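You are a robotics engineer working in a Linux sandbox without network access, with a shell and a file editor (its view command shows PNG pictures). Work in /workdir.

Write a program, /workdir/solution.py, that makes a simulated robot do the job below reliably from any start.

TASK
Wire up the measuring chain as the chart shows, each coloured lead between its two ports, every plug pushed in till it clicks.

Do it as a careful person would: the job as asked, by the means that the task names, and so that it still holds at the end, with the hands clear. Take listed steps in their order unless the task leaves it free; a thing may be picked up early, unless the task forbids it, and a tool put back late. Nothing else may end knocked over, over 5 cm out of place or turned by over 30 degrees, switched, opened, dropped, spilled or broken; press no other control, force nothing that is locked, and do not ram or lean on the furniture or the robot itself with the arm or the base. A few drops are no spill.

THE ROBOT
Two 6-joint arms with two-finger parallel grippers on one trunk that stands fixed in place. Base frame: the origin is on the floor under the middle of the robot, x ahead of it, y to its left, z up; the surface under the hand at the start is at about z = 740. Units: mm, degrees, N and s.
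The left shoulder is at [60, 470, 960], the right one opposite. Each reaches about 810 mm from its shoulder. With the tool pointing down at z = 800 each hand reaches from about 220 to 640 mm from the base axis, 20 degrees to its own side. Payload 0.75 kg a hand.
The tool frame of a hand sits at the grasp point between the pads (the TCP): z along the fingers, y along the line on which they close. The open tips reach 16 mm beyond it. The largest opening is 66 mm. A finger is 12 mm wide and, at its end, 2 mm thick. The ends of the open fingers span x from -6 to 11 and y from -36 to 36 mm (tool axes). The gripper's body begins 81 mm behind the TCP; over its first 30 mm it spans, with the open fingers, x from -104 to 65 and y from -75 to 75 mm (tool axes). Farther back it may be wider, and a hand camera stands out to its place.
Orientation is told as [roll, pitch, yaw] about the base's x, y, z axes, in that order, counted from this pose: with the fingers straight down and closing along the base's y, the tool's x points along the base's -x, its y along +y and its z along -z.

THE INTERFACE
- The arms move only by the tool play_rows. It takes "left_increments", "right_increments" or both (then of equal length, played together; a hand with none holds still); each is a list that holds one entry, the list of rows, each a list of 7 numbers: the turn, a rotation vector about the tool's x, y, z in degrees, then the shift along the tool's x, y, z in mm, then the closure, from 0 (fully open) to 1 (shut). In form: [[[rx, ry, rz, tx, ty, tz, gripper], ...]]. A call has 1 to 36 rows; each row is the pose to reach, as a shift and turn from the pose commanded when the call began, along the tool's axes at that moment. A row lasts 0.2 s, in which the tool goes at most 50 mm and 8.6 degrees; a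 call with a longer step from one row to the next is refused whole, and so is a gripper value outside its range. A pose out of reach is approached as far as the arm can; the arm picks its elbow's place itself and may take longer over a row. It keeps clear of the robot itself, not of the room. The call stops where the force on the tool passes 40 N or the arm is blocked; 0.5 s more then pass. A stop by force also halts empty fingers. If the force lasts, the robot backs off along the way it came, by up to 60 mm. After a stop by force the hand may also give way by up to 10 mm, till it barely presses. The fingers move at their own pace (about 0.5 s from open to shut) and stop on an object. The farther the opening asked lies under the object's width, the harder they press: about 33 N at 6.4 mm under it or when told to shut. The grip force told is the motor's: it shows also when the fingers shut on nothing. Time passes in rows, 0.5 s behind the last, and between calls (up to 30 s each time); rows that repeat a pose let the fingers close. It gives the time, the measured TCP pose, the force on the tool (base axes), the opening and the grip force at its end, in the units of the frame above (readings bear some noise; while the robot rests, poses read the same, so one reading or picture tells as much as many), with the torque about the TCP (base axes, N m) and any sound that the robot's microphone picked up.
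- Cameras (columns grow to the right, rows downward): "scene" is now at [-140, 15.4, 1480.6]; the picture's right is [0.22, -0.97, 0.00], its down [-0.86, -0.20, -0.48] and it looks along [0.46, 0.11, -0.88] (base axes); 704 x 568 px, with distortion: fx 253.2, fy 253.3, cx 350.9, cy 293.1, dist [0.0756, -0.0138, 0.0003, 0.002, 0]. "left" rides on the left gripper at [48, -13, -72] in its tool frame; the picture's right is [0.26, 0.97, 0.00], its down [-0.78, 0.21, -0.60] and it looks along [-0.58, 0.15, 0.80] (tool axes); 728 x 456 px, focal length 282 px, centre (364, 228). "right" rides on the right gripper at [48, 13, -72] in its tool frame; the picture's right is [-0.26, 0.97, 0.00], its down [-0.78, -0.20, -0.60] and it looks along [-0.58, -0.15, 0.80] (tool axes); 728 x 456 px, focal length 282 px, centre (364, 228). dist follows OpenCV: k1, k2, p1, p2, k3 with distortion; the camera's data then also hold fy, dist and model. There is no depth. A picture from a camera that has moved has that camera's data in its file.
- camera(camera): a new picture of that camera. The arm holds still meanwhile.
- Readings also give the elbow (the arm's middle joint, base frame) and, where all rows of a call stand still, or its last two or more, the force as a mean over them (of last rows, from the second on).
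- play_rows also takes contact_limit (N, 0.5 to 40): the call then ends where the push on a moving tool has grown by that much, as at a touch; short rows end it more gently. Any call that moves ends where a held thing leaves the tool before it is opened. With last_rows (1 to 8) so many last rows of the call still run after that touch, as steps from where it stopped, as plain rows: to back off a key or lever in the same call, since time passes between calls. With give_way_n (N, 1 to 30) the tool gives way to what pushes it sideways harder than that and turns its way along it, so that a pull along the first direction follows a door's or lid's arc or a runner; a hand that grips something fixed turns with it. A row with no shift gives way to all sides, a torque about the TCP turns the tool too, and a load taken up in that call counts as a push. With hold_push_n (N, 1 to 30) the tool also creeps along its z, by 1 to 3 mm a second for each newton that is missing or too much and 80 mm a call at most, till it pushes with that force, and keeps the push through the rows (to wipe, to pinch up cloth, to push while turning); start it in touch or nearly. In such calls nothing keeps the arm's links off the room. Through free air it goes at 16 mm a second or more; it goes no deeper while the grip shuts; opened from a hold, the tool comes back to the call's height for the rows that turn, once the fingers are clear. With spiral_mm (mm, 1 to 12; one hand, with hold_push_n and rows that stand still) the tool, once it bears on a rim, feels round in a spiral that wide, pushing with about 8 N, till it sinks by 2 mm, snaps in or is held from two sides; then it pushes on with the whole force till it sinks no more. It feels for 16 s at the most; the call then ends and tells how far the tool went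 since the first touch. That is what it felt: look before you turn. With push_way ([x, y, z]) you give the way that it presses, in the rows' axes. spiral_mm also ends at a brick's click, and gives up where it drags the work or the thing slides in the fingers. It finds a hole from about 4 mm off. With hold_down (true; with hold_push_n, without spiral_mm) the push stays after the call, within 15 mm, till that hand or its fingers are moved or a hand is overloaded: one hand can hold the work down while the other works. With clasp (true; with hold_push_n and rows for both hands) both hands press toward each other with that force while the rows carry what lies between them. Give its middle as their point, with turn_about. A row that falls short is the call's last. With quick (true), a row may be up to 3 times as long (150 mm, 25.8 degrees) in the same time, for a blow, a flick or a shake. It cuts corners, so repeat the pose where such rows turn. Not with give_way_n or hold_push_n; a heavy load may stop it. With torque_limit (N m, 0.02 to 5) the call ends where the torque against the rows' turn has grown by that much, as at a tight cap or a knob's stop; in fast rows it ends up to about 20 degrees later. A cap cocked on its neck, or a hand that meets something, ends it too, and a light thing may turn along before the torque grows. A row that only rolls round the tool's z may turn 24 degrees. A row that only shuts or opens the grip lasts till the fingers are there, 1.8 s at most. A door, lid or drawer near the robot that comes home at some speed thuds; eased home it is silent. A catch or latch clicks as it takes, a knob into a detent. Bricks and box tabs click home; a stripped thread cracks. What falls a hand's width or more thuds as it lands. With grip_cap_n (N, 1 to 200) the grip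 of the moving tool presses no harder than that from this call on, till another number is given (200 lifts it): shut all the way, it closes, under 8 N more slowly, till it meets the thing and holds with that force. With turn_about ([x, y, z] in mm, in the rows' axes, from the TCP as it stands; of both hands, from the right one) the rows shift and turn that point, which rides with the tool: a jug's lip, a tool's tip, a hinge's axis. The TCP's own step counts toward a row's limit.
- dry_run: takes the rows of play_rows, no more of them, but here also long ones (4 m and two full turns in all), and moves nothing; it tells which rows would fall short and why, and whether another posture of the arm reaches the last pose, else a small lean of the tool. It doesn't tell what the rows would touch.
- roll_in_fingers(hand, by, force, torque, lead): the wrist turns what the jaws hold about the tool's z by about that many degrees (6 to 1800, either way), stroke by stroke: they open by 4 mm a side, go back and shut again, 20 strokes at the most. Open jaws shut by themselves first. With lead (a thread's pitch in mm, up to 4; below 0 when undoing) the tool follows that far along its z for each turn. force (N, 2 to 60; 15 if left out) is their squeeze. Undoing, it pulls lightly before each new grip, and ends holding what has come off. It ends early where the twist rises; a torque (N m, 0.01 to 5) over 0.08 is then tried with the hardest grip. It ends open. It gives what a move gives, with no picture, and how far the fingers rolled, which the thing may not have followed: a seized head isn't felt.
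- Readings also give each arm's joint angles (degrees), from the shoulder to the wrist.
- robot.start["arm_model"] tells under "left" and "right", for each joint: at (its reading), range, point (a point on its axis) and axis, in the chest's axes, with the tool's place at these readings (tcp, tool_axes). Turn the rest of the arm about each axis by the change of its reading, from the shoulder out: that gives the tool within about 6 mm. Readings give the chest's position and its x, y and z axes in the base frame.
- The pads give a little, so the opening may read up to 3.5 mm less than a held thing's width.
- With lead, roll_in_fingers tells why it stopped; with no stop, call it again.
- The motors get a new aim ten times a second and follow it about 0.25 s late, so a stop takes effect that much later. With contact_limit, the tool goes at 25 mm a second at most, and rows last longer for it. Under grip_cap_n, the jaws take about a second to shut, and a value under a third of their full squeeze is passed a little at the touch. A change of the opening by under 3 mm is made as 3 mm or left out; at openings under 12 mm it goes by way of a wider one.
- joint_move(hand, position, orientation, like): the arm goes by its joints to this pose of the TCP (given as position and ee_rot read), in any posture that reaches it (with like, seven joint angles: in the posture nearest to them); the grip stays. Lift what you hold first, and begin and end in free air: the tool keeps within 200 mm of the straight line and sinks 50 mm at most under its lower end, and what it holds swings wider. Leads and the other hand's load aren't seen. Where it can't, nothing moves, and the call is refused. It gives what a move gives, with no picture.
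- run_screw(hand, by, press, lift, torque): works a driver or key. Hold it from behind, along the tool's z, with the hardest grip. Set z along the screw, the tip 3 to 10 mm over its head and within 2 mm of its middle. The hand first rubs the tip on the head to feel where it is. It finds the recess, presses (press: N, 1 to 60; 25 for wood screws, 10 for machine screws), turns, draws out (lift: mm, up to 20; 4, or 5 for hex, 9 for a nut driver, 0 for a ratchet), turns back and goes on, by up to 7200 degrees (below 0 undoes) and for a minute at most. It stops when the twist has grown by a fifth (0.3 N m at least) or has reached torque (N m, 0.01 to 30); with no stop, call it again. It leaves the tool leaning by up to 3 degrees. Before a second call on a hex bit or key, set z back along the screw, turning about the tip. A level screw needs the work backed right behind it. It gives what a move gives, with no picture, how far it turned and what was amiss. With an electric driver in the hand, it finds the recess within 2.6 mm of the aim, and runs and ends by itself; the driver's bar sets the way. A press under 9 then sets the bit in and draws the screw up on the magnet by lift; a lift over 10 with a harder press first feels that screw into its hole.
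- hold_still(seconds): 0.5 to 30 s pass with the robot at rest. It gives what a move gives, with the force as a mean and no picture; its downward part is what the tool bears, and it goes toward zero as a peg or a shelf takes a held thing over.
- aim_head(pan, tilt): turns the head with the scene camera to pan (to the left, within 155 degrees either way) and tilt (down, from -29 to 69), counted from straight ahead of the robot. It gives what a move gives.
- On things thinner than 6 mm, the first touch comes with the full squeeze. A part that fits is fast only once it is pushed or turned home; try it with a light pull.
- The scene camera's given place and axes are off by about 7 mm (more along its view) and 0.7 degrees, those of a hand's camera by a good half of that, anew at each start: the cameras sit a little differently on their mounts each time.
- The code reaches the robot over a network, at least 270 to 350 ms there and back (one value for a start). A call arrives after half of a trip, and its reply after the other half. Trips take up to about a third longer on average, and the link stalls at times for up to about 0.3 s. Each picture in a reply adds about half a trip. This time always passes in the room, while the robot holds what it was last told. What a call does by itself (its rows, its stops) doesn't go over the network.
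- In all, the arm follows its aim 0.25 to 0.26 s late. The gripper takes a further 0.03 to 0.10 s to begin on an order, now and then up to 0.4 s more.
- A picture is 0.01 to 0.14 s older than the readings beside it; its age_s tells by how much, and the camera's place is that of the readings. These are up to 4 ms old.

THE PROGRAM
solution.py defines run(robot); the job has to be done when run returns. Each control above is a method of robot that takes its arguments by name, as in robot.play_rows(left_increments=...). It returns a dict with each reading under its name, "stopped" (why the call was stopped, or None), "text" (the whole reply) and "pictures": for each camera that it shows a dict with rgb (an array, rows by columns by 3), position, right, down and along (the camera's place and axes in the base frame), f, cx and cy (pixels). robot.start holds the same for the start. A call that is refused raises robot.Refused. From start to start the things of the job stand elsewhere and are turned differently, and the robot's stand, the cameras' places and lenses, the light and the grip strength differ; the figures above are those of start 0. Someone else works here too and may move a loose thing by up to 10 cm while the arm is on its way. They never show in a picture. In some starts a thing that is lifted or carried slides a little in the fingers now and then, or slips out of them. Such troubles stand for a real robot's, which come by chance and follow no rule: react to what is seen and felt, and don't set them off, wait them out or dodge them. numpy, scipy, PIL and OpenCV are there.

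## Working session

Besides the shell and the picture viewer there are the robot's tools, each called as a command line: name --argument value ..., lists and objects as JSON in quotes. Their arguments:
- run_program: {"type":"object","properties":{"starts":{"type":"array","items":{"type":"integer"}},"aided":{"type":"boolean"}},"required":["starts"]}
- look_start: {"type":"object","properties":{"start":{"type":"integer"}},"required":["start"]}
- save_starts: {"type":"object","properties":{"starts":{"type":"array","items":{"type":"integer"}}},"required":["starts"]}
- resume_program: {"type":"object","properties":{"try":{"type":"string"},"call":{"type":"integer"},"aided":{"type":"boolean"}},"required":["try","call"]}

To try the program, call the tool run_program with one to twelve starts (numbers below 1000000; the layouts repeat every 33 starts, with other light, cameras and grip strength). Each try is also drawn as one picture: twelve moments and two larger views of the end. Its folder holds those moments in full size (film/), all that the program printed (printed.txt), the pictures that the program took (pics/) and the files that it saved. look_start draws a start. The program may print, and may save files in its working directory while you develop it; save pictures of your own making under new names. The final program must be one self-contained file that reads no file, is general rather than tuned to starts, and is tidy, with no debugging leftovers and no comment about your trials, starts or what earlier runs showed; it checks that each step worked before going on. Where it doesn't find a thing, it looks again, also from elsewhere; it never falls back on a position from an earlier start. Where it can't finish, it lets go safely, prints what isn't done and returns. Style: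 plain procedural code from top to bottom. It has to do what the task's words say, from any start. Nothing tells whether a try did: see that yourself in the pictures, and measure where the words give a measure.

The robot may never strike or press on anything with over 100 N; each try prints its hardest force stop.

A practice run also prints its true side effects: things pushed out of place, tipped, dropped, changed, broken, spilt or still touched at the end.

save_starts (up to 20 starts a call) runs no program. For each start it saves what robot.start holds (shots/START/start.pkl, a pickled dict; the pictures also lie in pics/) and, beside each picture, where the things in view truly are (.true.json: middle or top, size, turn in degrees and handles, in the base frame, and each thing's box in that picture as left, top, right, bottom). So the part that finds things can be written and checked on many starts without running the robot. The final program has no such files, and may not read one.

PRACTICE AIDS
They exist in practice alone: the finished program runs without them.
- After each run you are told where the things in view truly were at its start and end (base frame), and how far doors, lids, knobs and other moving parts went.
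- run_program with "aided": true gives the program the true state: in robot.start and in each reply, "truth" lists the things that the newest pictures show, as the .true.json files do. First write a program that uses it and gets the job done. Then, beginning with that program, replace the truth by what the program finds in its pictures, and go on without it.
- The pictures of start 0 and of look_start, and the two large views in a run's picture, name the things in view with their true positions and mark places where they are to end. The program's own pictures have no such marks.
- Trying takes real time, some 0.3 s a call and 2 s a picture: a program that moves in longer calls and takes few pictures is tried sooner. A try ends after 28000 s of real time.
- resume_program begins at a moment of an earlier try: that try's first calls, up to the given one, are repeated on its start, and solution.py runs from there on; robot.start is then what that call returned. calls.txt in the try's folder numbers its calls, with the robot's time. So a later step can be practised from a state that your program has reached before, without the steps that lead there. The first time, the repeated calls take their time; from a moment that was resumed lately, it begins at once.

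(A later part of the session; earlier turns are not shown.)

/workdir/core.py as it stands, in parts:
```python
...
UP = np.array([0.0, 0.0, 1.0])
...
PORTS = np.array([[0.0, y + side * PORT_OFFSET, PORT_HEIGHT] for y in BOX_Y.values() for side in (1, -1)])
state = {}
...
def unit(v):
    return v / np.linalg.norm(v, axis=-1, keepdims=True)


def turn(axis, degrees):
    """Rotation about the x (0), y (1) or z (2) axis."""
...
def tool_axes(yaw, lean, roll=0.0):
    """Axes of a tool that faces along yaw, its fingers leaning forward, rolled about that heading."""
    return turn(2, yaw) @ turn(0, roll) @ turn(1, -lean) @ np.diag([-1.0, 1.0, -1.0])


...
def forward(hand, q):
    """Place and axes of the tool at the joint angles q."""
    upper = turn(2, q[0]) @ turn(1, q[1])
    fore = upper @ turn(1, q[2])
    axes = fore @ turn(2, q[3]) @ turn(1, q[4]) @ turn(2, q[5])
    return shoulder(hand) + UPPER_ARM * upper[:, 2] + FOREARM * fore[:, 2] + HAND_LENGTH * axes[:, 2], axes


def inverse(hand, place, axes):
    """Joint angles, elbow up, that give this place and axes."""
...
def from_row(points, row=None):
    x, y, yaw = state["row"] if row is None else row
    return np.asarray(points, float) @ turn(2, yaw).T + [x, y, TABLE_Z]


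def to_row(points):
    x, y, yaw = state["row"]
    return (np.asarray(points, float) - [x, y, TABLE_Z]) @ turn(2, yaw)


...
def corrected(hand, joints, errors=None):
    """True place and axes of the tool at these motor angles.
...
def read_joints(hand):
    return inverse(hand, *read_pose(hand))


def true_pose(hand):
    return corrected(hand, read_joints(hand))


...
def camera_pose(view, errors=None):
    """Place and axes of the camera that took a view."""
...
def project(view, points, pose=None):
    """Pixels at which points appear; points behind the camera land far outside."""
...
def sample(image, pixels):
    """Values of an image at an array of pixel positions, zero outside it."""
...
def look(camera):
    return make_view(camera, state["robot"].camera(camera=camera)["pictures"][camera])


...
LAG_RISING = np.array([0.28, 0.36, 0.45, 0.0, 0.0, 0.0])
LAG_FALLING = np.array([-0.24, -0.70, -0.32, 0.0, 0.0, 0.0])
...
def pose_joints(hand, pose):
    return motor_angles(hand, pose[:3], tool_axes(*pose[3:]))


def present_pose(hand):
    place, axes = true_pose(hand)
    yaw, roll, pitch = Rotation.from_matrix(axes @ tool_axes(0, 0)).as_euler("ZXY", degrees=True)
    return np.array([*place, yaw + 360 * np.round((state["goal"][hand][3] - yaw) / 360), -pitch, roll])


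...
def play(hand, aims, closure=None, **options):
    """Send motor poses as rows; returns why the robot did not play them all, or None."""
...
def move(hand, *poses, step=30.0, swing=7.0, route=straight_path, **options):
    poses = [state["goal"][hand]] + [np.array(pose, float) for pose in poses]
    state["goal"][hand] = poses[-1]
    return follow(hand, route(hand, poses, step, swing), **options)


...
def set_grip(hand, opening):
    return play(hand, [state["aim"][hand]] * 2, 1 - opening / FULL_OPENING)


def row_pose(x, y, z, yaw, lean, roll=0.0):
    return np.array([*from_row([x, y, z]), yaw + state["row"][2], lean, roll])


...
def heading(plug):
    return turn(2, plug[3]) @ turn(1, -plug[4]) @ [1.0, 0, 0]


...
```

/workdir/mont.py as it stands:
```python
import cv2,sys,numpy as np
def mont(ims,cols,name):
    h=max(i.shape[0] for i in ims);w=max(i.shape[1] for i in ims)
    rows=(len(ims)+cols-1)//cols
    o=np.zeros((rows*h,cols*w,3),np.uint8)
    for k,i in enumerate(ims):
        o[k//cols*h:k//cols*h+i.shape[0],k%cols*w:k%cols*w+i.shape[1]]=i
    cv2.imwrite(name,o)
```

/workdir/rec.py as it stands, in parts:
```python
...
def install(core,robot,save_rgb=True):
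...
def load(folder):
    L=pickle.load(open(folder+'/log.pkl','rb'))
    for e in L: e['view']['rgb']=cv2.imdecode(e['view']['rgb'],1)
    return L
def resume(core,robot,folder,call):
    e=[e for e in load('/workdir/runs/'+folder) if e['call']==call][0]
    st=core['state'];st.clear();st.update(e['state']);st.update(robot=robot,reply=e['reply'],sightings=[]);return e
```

View /workdir/v/a.png

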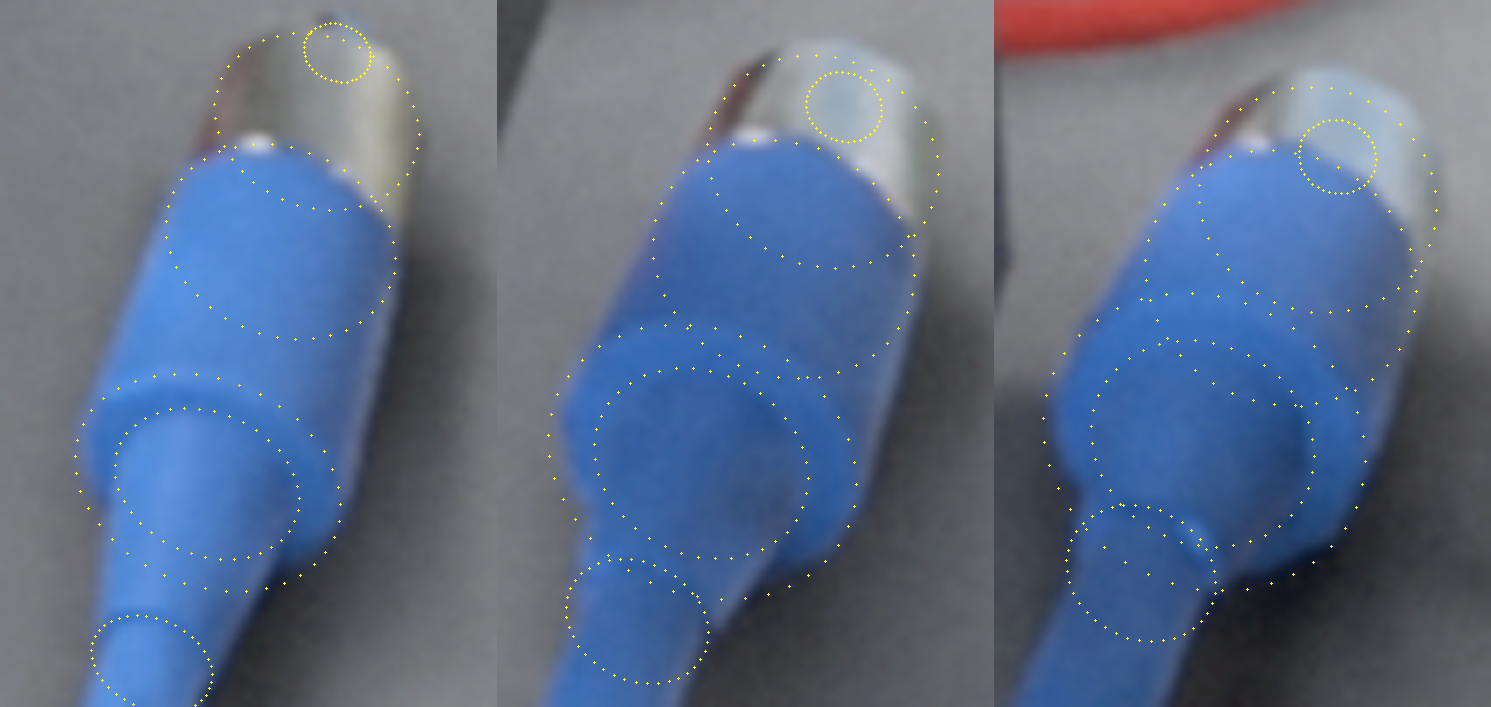

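```bash
cd /workdir && cat > solution.py <<'E'
import sys; sys.path.insert(0,'/workdir')
import core,rec
from core import *
K=np.array([77,288,284,50,110,30.])
def jac(h,q,pt):
    f=lambda q:(lambda pa:pa[0]+pa[1]@pt)(corrected(h,q))
    return np.array([(f(q+np.eye(6)[i]*1e-3)-f(q))/1000/np.radians(1e-3) for i in range(6)]).T
def run(robot):
    robot,last,save=rec.install(vars(core),robot)
    rec.resume(vars(core),robot,'012_start0',53)
    h='left';L=32
    a0=tool_axes(0,L);tip=a0.T@(np.array([3.5+29.5,0,-11.9]))
    X=turn(2,state['row'][2])[:,0];port=PORTS[6]+[0,.3,.4]
    def at(d,y=0,z=0):
        a=tool_axes(state['row'][2],L);return np.array([*(from_row(port+[-d,y,z])-a@tip),state['row'][2],L,0])
    def where():
        p,a=true_pose(h);return to_row(p+a@tip)-port
    def truth():
        core.look(h);return [(t['centre'],t['tilt']) for t in last['truth'] if t['name']=='blue coaxial plug' and t['centre'][0]>250]
    def go(qs,rest=2): return core.play(h,[forward(h,q) for q in qs]+[forward(h,qs[-1])]*rest)
    sg=np.sign(pose_joints(h,at(0))-pose_joints(h,at(20)));lag=np.where(sg>0,LAG_RISING,LAG_FALLING);print(pose_joints(h,at(0))-pose_joints(h,at(20)))
    def run_in(d,y,z,n):
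        a=inverse(h,*state['aim'][h]);b=pose_joints(h,at(28,y,z))-lag;c=pose_joints(h,at(24,y,z))+lag;e=pose_joints(h,at(d,y,z))+lag
        return list(np.linspace(a,b,6)[1:])+[b]+list(np.linspace(c,e,n))
    for n in(6,6,6,12,12,3,3):
        go(run_in(4,0,0,n));e=pose_joints(h,at(4))-read_joints(h);print('dry',n,where(),e,state['reply'][h+'_force'])
        if n==6: lag=lag+0.8*e
    for y,z in((0,0),(1.5,0),(-1.5,0),(0,1.5),(0,-1.5),(3,0),(-3,0),(0,3),(0,-3)):
        qs=run_in(-3,y,z,7);dq=np.degrees(jac(h,qs[-1],tip).T@X/K)
        go(qs+[qs[-1]+dq*f for f in(2,4)],3);print(y,z,where(),state['reply'][h+'_mean force'],truth())
    qs=run_in(-3,0,0,7);go(qs+[qs[-1]+dq*f for f in(2,4)],3)
    for f in(8,12,16,20,24,28):
        st=go([qs[-1]+dq*g for g in(f-2,f)],3);print(f,where(),present_pose(h)[3:],state['reply'][h+'_force'],state['reply'][h+'_width'],truth())
        if st or state['reply'].get('heard'):break
    go(list(np.linspace(inverse(h,*state['aim'][h]),read_joints(h),6)));print(where(),state['reply'][h+'_force'])
    set_grip(h,26);print(where(),truth())
    state['goal'][h]=present_pose(h);move(h,at(25,0,50));truth()
    move(h,row_pose(-110,0,150,0,0),route=joint_path);truth()
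    save()
    print('.'*3000)
E
```

```text
(no output)
```

resume_program --try "012_start0" --call 53 --aided true

```text
start 0: the program ran to its end; ended at 217 s after 43 calls; force stops 0; side effects: none; picture: runs/015_start0/film.png
truly, at the start (base frame, mm): red coaxial lead middle [231.0, 223.0, 743.0]; red coaxial plug middle [236.0, 349.0, 747.0], turned 98.0 degrees; yellow coaxial lead middle [303.0, -257.0, 743.0]; yellow coaxial plug middle [247.0, -156.0, 747.0], turned 48.0 degrees; yellow coaxial plug middle [290.0, -144.0, 747.0], turned -174.0 degrees; green coaxial lead middle [397.0, 210.0, 743.0]; green coaxial plug middle [374.0, 365.0, 747.0], turned 169.0 degrees; green coaxial plug middle [418.0, 367.0, 747.0], turned 83.0 degrees; blue coaxial lead middle [267.0, -16.0, 743.0]; blue coaxial plug middle [240.0, 95.0, 747.0], turned 129.0 degrees; blue coaxial plug middle [284.0, 97.0, 747.0], turned 152.0 degrees; white coaxial lead middle [399.0, -216.0, 743.0]; white coaxial plug middle [354.0, -99.0, 747.0], turned 160.0 degrees; white coaxial plug middle [390.0, -90.0, 747.0], turned 35.0 degrees; wiring chart middle [685.0, 26.0, 898.0], turned -84.0 degrees
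truly, at the end (base frame, mm): red coaxial lead middle [231.0, 223.0, 743.0]; red coaxial plug middle [236.0, 349.0, 747.0], turned 98.0 degrees; yellow coaxial lead middle [303.0, -257.0, 743.0]; yellow coaxial plug middle [247.0, -156.0, 747.0], turned 48.0 degrees; yellow coaxial plug middle [290.0, -144.0, 747.0], turned -174.0 degrees; green coaxial lead middle [397.0, 210.0, 743.0]; green coaxial plug middle [374.0, 365.0, 747.0], turned 169.0 degrees; green coaxial plug middle [418.0, 367.0, 747.0], turned 83.0 degrees; blue coaxial lead middle [277.0, -26.0, 753.0]; blue coaxial plug middle [245.0, 111.0, 748.0], turned -4.0 degrees; white coaxial lead middle [399.0, -216.0, 743.0]; white coaxial plug middle [354.0, -99.0, 747.0], turned 160.0 degrees; white coaxial plug middle [390.0, -90.0, 747.0], turned 35.0 degrees; wiring chart middle [685.0, 26.0, 898.0], turned -84.0 degrees; filament spool middle [330.0, -880.0, 961.0], turned -180.0 degrees
..............................................................................................................................................................................................................................................................................................................................................................................................................................................................................................................................................................................................................................................................................................................................................................................................................................................................................................................................................................................................................................................................................................................................................................................................................................................................................................................................................................................................................................................................................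.....................................................................................................................................................................................................................................................................................................................................................................................................................................................................................................................................................................................................................................................................................................................................................................................................................................................................................................................................................................................................................................................................................................................
```

```bash
cd /workdir && cut -c1-250 runs/015*/printed.txt | grep -v '^\.\.\.'
```

```text
[ 1.93  1.74 -3.52 -0.89  0.41  3.01]
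dry 6 [-3.75  1.14 -1.31] [-0.09 -0.24  0.36  0.36 -0.47 -0.48] [-6.7, 9.7, 2.2]
dry 6 [-3.7   0.96 -1.01] [ 0.05 -0.11 -0.13 -0.45  0.02  0.77] [-4.9, 8.1, 0.7]
dry 6 [-3.87 -0.06  0.  ] [-0.02 -0.06  0.15  0.12 -0.12 -0.19] [-4.4, 9.7, 2.0]
dry 12 [-4.83 -0.41  0.48] [ 0.14  0.06 -0.09 -0.21 -0.02  0.27] [-6.9, 11.5, 1.7]
dry 12 [-4.29  0.27  0.62] [-0.04  0.17 -0.14  0.21  0.04 -0.06] [-5.3, 10.4, 1.6]
dry 3 [-3.44 -0.17  1.19] [-0.03  0.    0.23  0.05 -0.23 -0.22] [-3.1, 6.0, 2.2]
dry 3 [-3.33  0.62 -0.1 ] [-0.05 -0.07  0.1  -0.05 -0.14  0.08] [-5.0, 9.3, 1.0]
0 0 [ 0.07 -1.14 -0.69] [-11.84, 10.48, 2.27] [([422.0, -20.0, 782.0], 90)]
1.5 0 [-0.18 -0.48 -0.34] [-8.63, 4.81, 1.99] [([422.0, -19.0, 783.0], 91)]
-1.5 0 [-0.85 -1.89 -1.  ] [-11.77, 11.68, 3.34] [([421.0, -21.0, 783.0], 91)]
0 1.5 [-1.52 -1.54  0.77] [-10.94, 8.84, 2.34] [([420.0, -21.0, 784.0], 91)]
0 -1.5 [-0.46 -1.35 -1.8 ] [-10.19, 8.64, 2.48] [([421.0, -20.0, 782.0], 91)]
3 0 [-0.61  1.02 -0.61] [-10.28, 9.28, 0.91] [([421.0, -18.0, 783.0], 91)]
-3 0 [-1.59 -3.79 -1.54] [-9.4, 4.89, 3.61] [([420.0, -23.0, 782.0], 91)]
0 3 [-1.44 -2.33  2.38] [-10.56, 8.95, 2.51] [([420.0, -21.0, 786.0], 91)]
0 -3 [-0.41 -1.29 -2.74] [-9.98, 7.0, 3.35] [([421.0, -20.0, 781.0], 91)]
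8 [ 1.17  0.28 -1.84] [ 0.49 31.78  0.37] [-14.6, 10.1, 0.6] 13.3 [([423.0, -19.0, 782.0], 92)]
12 [ 2.93  0.39 -2.71] [ 0.51 31.89  0.12] [-11.6, -2.3, 0.3] 13.3 [([425.0, -19.0, 781.0], 92)]
16 [ 3.84  0.8  -2.55] [ 0.32 31.97  0.31] [-15.2, -1.2, -0.5] 13.3 [([425.0, -19.0, 781.0], 92)]
20 [ 4.35  1.09 -2.66] [ 0.27 31.96  0.41] [-23.8, 7.7, -1.3] 13.7 [([426.0, -19.0, 781.0], 92)]
   # 35 play_rows ['heard: snap', 'stopped in row 3 (left hand): the arm was blocked; the commanded pose is now the measured one']
24 [ 6.55  0.14 -1.41] [ 0.11 32.37  0.19] [1.5, -3.1, 0.1] 13.7 [([428.0, -19.0, 782.0], 91)]
[ 6.55  0.14 -1.51] [3.0, -5.0, -0.1]
[ 5.28  1.71 -2.47] [([428.0, -19.0, 781.0], 91)]
```

```bash
cd /workdir && cat > solution.py <<'E'
import sys; sys.path.insert(0,'/workdir')
import core,rec
from core import *
K=np.array([77,288,284,50,110,30.])
def jac(h,q,pt):
    f=lambda q:(lambda pa:pa[0]+pa[1]@pt)(corrected(h,q))
    return np.array([(f(q+np.eye(6)[i]*1e-3)-f(q))/1000/np.radians(1e-3) for i in range(6)]).T
def run(robot):
    robot,last,save=rec.install(vars(core),robot)
    rec.resume(vars(core),robot,'015_start0',36)
    h='left';L=32
    a0=tool_axes(0,L);tip=a0.T@(np.array([3.5+29.5,0,-11.9]))
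    X=turn(2,state['row'][2])[:,0];port=PORTS[6]+[0,.3,.4]
    def where():
        p,a=true_pose(h);return to_row(p+a@tip)-port
    def go(qs,rest=2,**k): return core.play(h,[forward(h,q) for q in qs]+[forward(h,qs[-1])]*rest,**k)
    q=read_joints(h);dq=np.degrees(jac(h,q,tip).T@X/K);print(dq,forward(h,q+dq)[0]-forward(h,q)[0])
    def back():
        print('  ->',where(),state['reply'][h+'_force'],state['reply']['time'])
        go(list(np.linspace(inverse(h,*state['aim'][h]),q,8)))
    print('slow');go([q+dq*f for f in np.arange(1,34,1.)]);back()
    print('medium');go([q+dq*f for f in np.arange(3,34,3.)]);back()
    print('steps')
    for f in range(10,36,3):
        st=go([q+dq*(f-1.5),q+dq*f],2);print(f,where(),state['reply'][h+'_force'])
        if st:break
    back()
    print('hold');way=true_pose(h)[1].T@X
    go([q+dq*f for f in np.arange(2,25,2.)],10,hold_push_n=28,push_way=way.tolist());print('  ->',where(),state['reply'][h+'_force'],state['reply']['time'])
    core.look(h)
    save()
    print('.'*3000)
E
```

```text
(no output)
```

resume_program --try "015_start0" --call 36 --aided true

```text
start 0: the program crashed; ended at 99 s after 3 calls; force stops 0; side effects: none; picture: runs/016_start0/film.png
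truly, at the start (base frame, mm): red coaxial lead middle [231.0, 223.0, 743.0]; red coaxial plug middle [236.0, 349.0, 747.0], turned 98.0 degrees; yellow coaxial lead middle [303.0, -257.0, 743.0]; yellow coaxial plug middle [247.0, -156.0, 747.0], turned 48.0 degrees; yellow coaxial plug middle [290.0, -144.0, 747.0], turned -174.0 degrees; green coaxial lead middle [397.0, 210.0, 743.0]; green coaxial plug middle [374.0, 365.0, 747.0], turned 169.0 degrees; green coaxial plug middle [418.0, 367.0, 747.0], turned 83.0 degrees; blue coaxial lead middle [267.0, -16.0, 743.0]; blue coaxial plug middle [240.0, 95.0, 747.0], turned 129.0 degrees; blue coaxial plug middle [284.0, 97.0, 747.0], turned 152.0 degrees; white coaxial lead middle [399.0, -216.0, 743.0]; white coaxial plug middle [354.0, -99.0, 747.0], turned 160.0 degrees; white coaxial plug middle [390.0, -90.0, 747.0], turned 35.0 degrees; wiring chart middle [685.0, 26.0, 898.0], turned -84.0 degrees
truly, at the end (base frame, mm): red coaxial lead middle [231.0, 223.0, 743.0]; red coaxial plug middle [193.0, 343.0, 747.0], turned 33.0 degrees; red coaxial plug middle [236.0, 349.0, 747.0], turned 98.0 degrees; yellow coaxial lead middle [303.0, -257.0, 743.0]; yellow coaxial plug middle [247.0, -156.0, 747.0], turned 48.0 degrees; yellow coaxial plug middle [290.0, -144.0, 747.0], turned -174.0 degrees; green coaxial lead middle [397.0, 210.0, 743.0]; green coaxial plug middle [374.0, 365.0, 747.0], turned 169.0 degrees; green coaxial plug middle [418.0, 367.0, 747.0], turned 83.0 degrees; blue coaxial lead middle [268.0, -12.0, 743.0]; blue coaxial plug middle [240.0, 95.0, 747.0], turned 22.0 degrees; blue coaxial plug middle [281.0, 105.0, 747.0], turned 112.0 degrees; white coaxial lead middle [399.0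, -216.0, 743.0]; white coaxial plug middle [354.0, -99.0, 747.0], turned 160.0 degrees; white coaxial plug middle [390.0, -90.0, 747.0], turned 35.0 degrees; filament spool middle [330.0, -880.0, 961.0], turned -180.0 degrees
[ 0.36 -0.02 -0.03  0.17 -0.01 -0.  ] [3.55 2.14 0.55]
slow
   # 1 play_rows ["left hand out of reach, approached as far as the arm can: row 27 (row 27: the arm would meet the robot's body; short by 4.0 mm and 0.0 degrees)"]
   # 2 joint_move []
  -> [-229.57  229.85   -4.81] [1.0, 0.2, 2.5] 98.1
Traceback (most recent call last):
  File "solution.py", line 21, in run
    print('slow');go([q+dq*f for f in np.arange(1,34,1.)]);back()
                                                           ~~~~^^
  File "solution.py", line 20, in back
    go(list(np.linspace(inverse(h,*state['aim'][h]),q,8)))
    ~~^^^^^^^^^^^^^^^^^^^^^^^^^^^^^^^^^^^^^^^^^^^^^^^^^^^^
  File "solution.py", line 16, in go
    def go(qs,rest=2,**k): return core.play(h,[forward(h,q) for q in qs]+[forward(h,qs[-1])]*rest,**k)
                                  ~~~~~~~~~^^^^^^^^^^^^^^^^^^^^^^^^^^^^^^^^^^^^^^^^^^^^^^^^^^^^^^^^^^^
  File "/workdir/rec.py", line 25, in play2
    r=play(hand,aims,*a,**k)
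  File "/workdir/core.py", line 273, in play
    reply = state["reply"] = robot.play_rows(**{hand + "_increments": [rows]}, **options)
                             ~~~~~~~~~~~~~~~^^^^^^^^^^^^^^^^^^^^^^^^^^^^^^^^^^^^^^^^^^^^^
  File "/workdir/rec.py", line 10, in f
    r=getattr(robot,k)(**kw);R.n+=1
Refused: row 2 steps farther than a row can; nothing moved
```

```bash
cd /workdir && cut -c1-250 runs/016*/printed.txt | grep -v '^\.\.\.'; sed -n '1,3p;50,60p;84,92p' runs/015_start0/calls.txt
```

```text
[ 0.36 -0.02 -0.03  0.17 -0.01 -0.  ] [3.55 2.14 0.55]
slow
   # 1 play_rows ["left hand out of reach, approached as far as the arm can: row 27 (row 27: the arm would meet the robot's body; short by 4.0 mm and 0.0 degrees)"]
   # 2 joint_move []
  -> [-229.57  229.85   -4.81] [1.0, 0.2, 2.5] 98.1
Traceback (most recent call last):
  File "solution.py", line 21, in run
    print('slow');go([q+dq*f for f in np.arange(1,34,1.)]);back()
                                                           ~~~~^^
  File "solution.py", line 20, in back
    go(list(np.linspace(inverse(h,*state['aim'][h]),q,8)))
    ~~^^^^^^^^^^^^^^^^^^^^^^^^^^^^^^^^^^^^^^^^^^^^^^^^^^^^
  File "solution.py", line 16, in go
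    def go(qs,rest=2,**k): return core.play(h,[forward(h,q) for q in qs]+[forward(h,qs[-1])]*rest,**k)
                                  ~~~~~~~~~^^^^^^^^^^^^^^^^^^^^^^^^^^^^^^^^^^^^^^^^^^^^^^^^^^^^^^^^^^^
  File "/workdir/rec.py", line 25, in play2
    r=play(hand,aims,*a,**k)
  File "/workdir/core.py", line 273, in play
    reply = state["reply"] = robot.play_rows(**{hand + "_increments": [rows]}, **options)
                             ~~~~~~~~~~~~~~~^^^^^^^^^^^^^^^^^^^^^^^^^^^^^^^^^^^^^^^^^^^^^
  File "/workdir/rec.py", line 10, in f
    r=getattr(robot,k)(**kw);R.n+=1
Refused: row 2 steps farther than a row can; nothing moved
1 3.4 s play_rows
2 6.9 s play_rows
3 8.4 s aim_head
50 112.5 s play_rows
51 114.0 s play_rows
52 115.5 s play_rows
53 115.8 s camera
54 120.2 s play_rows
55 123.9 s play_rows
56 127.7 s play_rows
57 132.6 s play_rows
58 137.5 s play_rows
59 140.7 s play_rows
60 143.8 s play_rows
84 202.0 s play_rows
85 202.4 s camera
86 204.5 s play_rows
87 204.9 s camera
88 206.5 s play_rows
89 206.9 s camera
90 209.8 s play_rows
91 211.2 s play_rows
92 211.7 s camera
```

```bash
cd /workdir && python3 - <<'E'
s=open('rec.py').read()
s=s.replace("st=core['state'];st.clear()","assert 'left_position' not in robot.start or abs(robot.start['time']-e['reply']['time'])<5\n    type(robot).n=base or call;st=core['state'];st.clear()").replace("def resume(core,robot,folder,call):","def resume(core,robot,folder,call,base=None):")
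open('rec.py','w').write(s)
E
sed -i "s/'015_start0',36)/'015_start0',36,89)/" solution.py
```

```text
(no output)
```

resume_program --try "015_start0" --call 89 --aided true

```text
start 0: the program ran to its end; ended at 236 s after 12 calls; force stops 1, the hardest at 40 N; side effects: chain blue lead b is still touched; picture: runs/017_start0/film.png
truly, at the start (base frame, mm): red coaxial lead middle [231.0, 223.0, 743.0]; red coaxial plug middle [236.0, 349.0, 747.0], turned 98.0 degrees; yellow coaxial lead middle [303.0, -257.0, 743.0]; yellow coaxial plug middle [247.0, -156.0, 747.0], turned 48.0 degrees; yellow coaxial plug middle [290.0, -144.0, 747.0], turned -174.0 degrees; green coaxial lead middle [397.0, 210.0, 743.0]; green coaxial plug middle [374.0, 365.0, 747.0], turned 169.0 degrees; green coaxial plug middle [418.0, 367.0, 747.0], turned 83.0 degrees; blue coaxial lead middle [267.0, -16.0, 743.0]; blue coaxial plug middle [240.0, 95.0, 747.0], turned 129.0 degrees; blue coaxial plug middle [284.0, 97.0, 747.0], turned 152.0 degrees; white coaxial lead middle [399.0, -216.0, 743.0]; white coaxial plug middle [354.0, -99.0, 747.0], turned 160.0 degrees; white coaxial plug middle [390.0, -90.0, 747.0], turned 35.0 degrees; wiring chart middle [685.0, 26.0, 898.0], turned -84.0 degrees
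truly, at the end (base frame, mm): red coaxial lead middle [231.0, 223.0, 743.0]; red coaxial plug middle [236.0, 349.0, 747.0], turned 98.0 degrees; yellow coaxial lead middle [303.0, -257.0, 743.0]; yellow coaxial plug middle [247.0, -156.0, 747.0], turned 48.0 degrees; yellow coaxial plug middle [290.0, -144.0, 747.0], turned -174.0 degrees; green coaxial lead middle [397.0, 210.0, 743.0]; blue coaxial lead middle [278.0, -26.0, 753.0]; blue coaxial plug middle [245.0, 111.0, 748.0], turned -5.0 degrees; blue coaxial plug middle [430.0, -19.0, 781.0], turned 43.0 degrees; white coaxial lead middle [399.0, -216.0, 743.0]; white coaxial plug middle [354.0, -99.0, 747.0], turned 160.0 degrees; white coaxial plug middle [390.0, -90.0, 747.0], turned 35.0 degrees; wiring chart middle [685.0, 26.0, 898.0], turned -84.0 degrees; filament spool middle [330.0, -880.0, 961.0], turned -180.0 degrees
......................................................................................................................................................................................................................................................................................................................................................................................................................................................................................................................................................................................................................................................................................................................................................................................................................................................................................................................................................................................................................................................................................................................................................................................................................................................................................................................................................................................................................................................................................................................................................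.............................................................................................................................................................................................................................................................................................................................................................................................................................................................................................................................................................................................................................................................................................................................................................................................................................................................................................................................................................................................................................................
```

```bash
cd /workdir && cut -c1-250 runs/017*/printed.txt | grep -v '^\.\.\.'
```

```text
[ 0.36 -0.02 -0.03  0.17 -0.01 -0.  ] [3.55 2.14 0.55]
slow
   # 90 play_rows ['stopped in row 24 (left hand): the arm was blocked; the commanded pose is now the measured one']
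  -> [ 7.73  0.04 -1.49] [-1.5, 0.4, 1.4] 213.0
medium
   # 92 play_rows ['stopped in row 10 (left hand): the arm was blocked; the commanded pose is now the measured one']
  -> [ 7.82 -0.15 -1.53] [0.6, 0.2, 1.6] 218.7
steps
10 [ 8.03  0.36 -1.75] [-9.1, -2.0, -2.3]
13 [ 8.12  0.49 -1.93] [-12.4, 0.5, -2.1]
16 [ 8.23  0.65 -2.01] [-17.0, 1.9, -0.7]
19 [ 8.41  0.69 -2.14] [-14.3, -7.1, -0.3]
   # 98 play_rows ['stopped in row 4 (left hand): the arm was blocked; the commanded pose is now the measured one']
22 [ 8.04 -0.31 -1.34] [1.8, -2.0, 1.2]
  -> [ 8.04 -0.31 -1.34] [1.8, -2.0, 1.2] 230.1
hold
   # 100 play_rows ['stopped in row 6 (left hand): the force on the tool passed its limit at 40 N (the readings are from after the stop); the commanded pose is now the measured one']
  -> [12.72 -0.46 -4.43] [3.7, -8.2, 2.5] 235.1
```

```bash
cd /workdir && cat > t8.py <<'E'
import rec
from core import *
from mont import mont
np.set_printoptions(suppress=True,linewidth=190,precision=2)
L=rec.load('runs/012_start0');state.update(L[17]['state'])
vs=[L[k]['view'] for k in(14,15,16,17)]
def circles(P): return ((9.5,P[0]),(-P[1],P[2]),(-P[1],P[3]),(-P[4],P[5]),(P[6],P[7]))
def pts(p,P,eye):
    way=heading(p);t=eye-p[:3];near=unit(t-way*(t@way));side=np.cross(way,near);D=t@near
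    R=[];behind=t@way<-20
    def sil(s0,r0,s1,r1,ss):
        k=(r1-r0)/(s1-s0);ang=np.degrees(np.arccos((r0+k*(t@way-s0))/D))
        return [(s,r0+k*(s-s0),a*ang,0,1) for s in ss for a in(1,-1)]
    R+=sil(9.5,P[0],-P[1],P[2],(-7,-4,-1,2,5,8))+sil(-P[1],P[3],-P[4],P[5],(-15.5,-17,-18.5))
    R+=[(9.5,P[0],a,1,1) for a in np.linspace(-60,60,9)]
    if behind: R+=[(-P[1],P[2],a*b,1,1) for b in(100,108,116,124) for a in(1,-1)]+[(-P[1],P[2],a,1,0) for a in np.linspace(-60,60,7)]+[(P[6],P[7],a,1,0) for a in np.linspace(-60,60,9)]
    s,r,an,arc,col=np.array(R).T[:,:,None];out=np.cos(np.radians(an))*near+np.sin(np.radians(an))*side
    X=p[:3]+s*way+r*out
    return X,X+.3*np.where(arc>0,np.cross(way,out),way),col[:,0]
def match(v,p,P,reach):
    X,A,col=pts(p,P,camera_pose(v)[0]);a,b=project(v,X),project(v,A);n=unit(b-a)[:,::-1]*[1,-1];st=np.arange(-reach-1,reach+1.01,.25)
    pr=sum(sample(v['rgb'].astype(np.float32),a[:,None]+st[:,None]*n[:,None]+k*n[:,None,::-1]*[1,-1]) for k in(-1,0,1))/3
    pr=cv2.GaussianBlur(pr,(0,1),2);d=pr[:,8:]-pr[:,:-8];ch=pr[...,2]-pr[...,0]
    g=np.where(col[:,None]>0,np.abs(ch[:,8:]-ch[:,:-8]),np.linalg.norm(d,axis=2))
    return n,(n*a).sum(1)+st[4:-4][g.argmax(1)],g.max(1)>6
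x=np.array([281,95,747.3,93.5,7.5,9.5,6.8,5.2,20.5,3.4,21.5,7.3]);x0=x.copy()
un=lambda x:(np.r_[x[:4],0],x[4:])
for reach in(5,4,3,2,2):
    M=[match(v,*un(x),reach) for v in vs]
    f=lambda x:np.concatenate([((project(v,pts(*un(x),camera_pose(v)[0])[0])*n).sum(1)-o)*w for v,(n,o,w) in zip(vs,M)]+[(x-x0)/[9,9,.2,9,1,.5,1,1,.1,1,2,1]*.5])
    r=least_squares(f,x,loss='soft_l1',f_scale=.5);x=r.x;print(x,np.median(np.abs(r.fun)))
p,P=un(x);ims=[];Z=7
def draw(v,p):
    c=project(v,p[None,:3])[0].round().astype(int);im=(255*(v['rgb'][...,::-1]/255.)**0.7).astype(np.uint8)
    im=cv2.resize(cv2.getRectSubPix(im,(71,101),tuple(map(float,c))),None,fx=Z,fy=Z,interpolation=cv2.INTER_CUBIC)
    w=heading(p);a=unit(np.cross(w,UP));b=np.cross(w,a);t=np.linspace(0,6.283,40)[:,None]
    for s,r in circles(P)+((29.5,2.5),):
        for q in project(v,p[:3]+s*w+r*(np.cos(t)*a+np.sin(t)*b)): cv2.circle(im,tuple(((q-c+[35,50]+.5)*Z-.5).round().astype(int)),1,(0,255,255),-1)
    ims.append(im[::-1,::-1].copy())
for v in vs[1:]: draw(v,p)
mont(ims,3,'v/a.png')
E
python3 t8.py
```

```text
[281.17  94.36 746.44  93.48   7.37   7.89   7.32   5.68  20.5    2.88  22.28   7.04] 0.3776978842923029
[281.16  94.43 746.39  93.51   7.4    7.87   7.34   5.29  20.5    2.54  22.96   6.58] 0.40393509186405296
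[281.18  94.38 746.39  93.45   7.41   7.84   7.34   5.35  20.5    2.56  22.74   6.79] 0.30647714152221983
[281.2   94.41 746.37  93.28   7.4    7.8    7.35   5.29  20.5    2.56  22.09   7.2 ] 0.28920472073418324
[281.2   94.4  746.36  93.27   7.42   7.78   7.35   5.34  20.5    2.55  21.94   7.27] 0.25809504005346184
```

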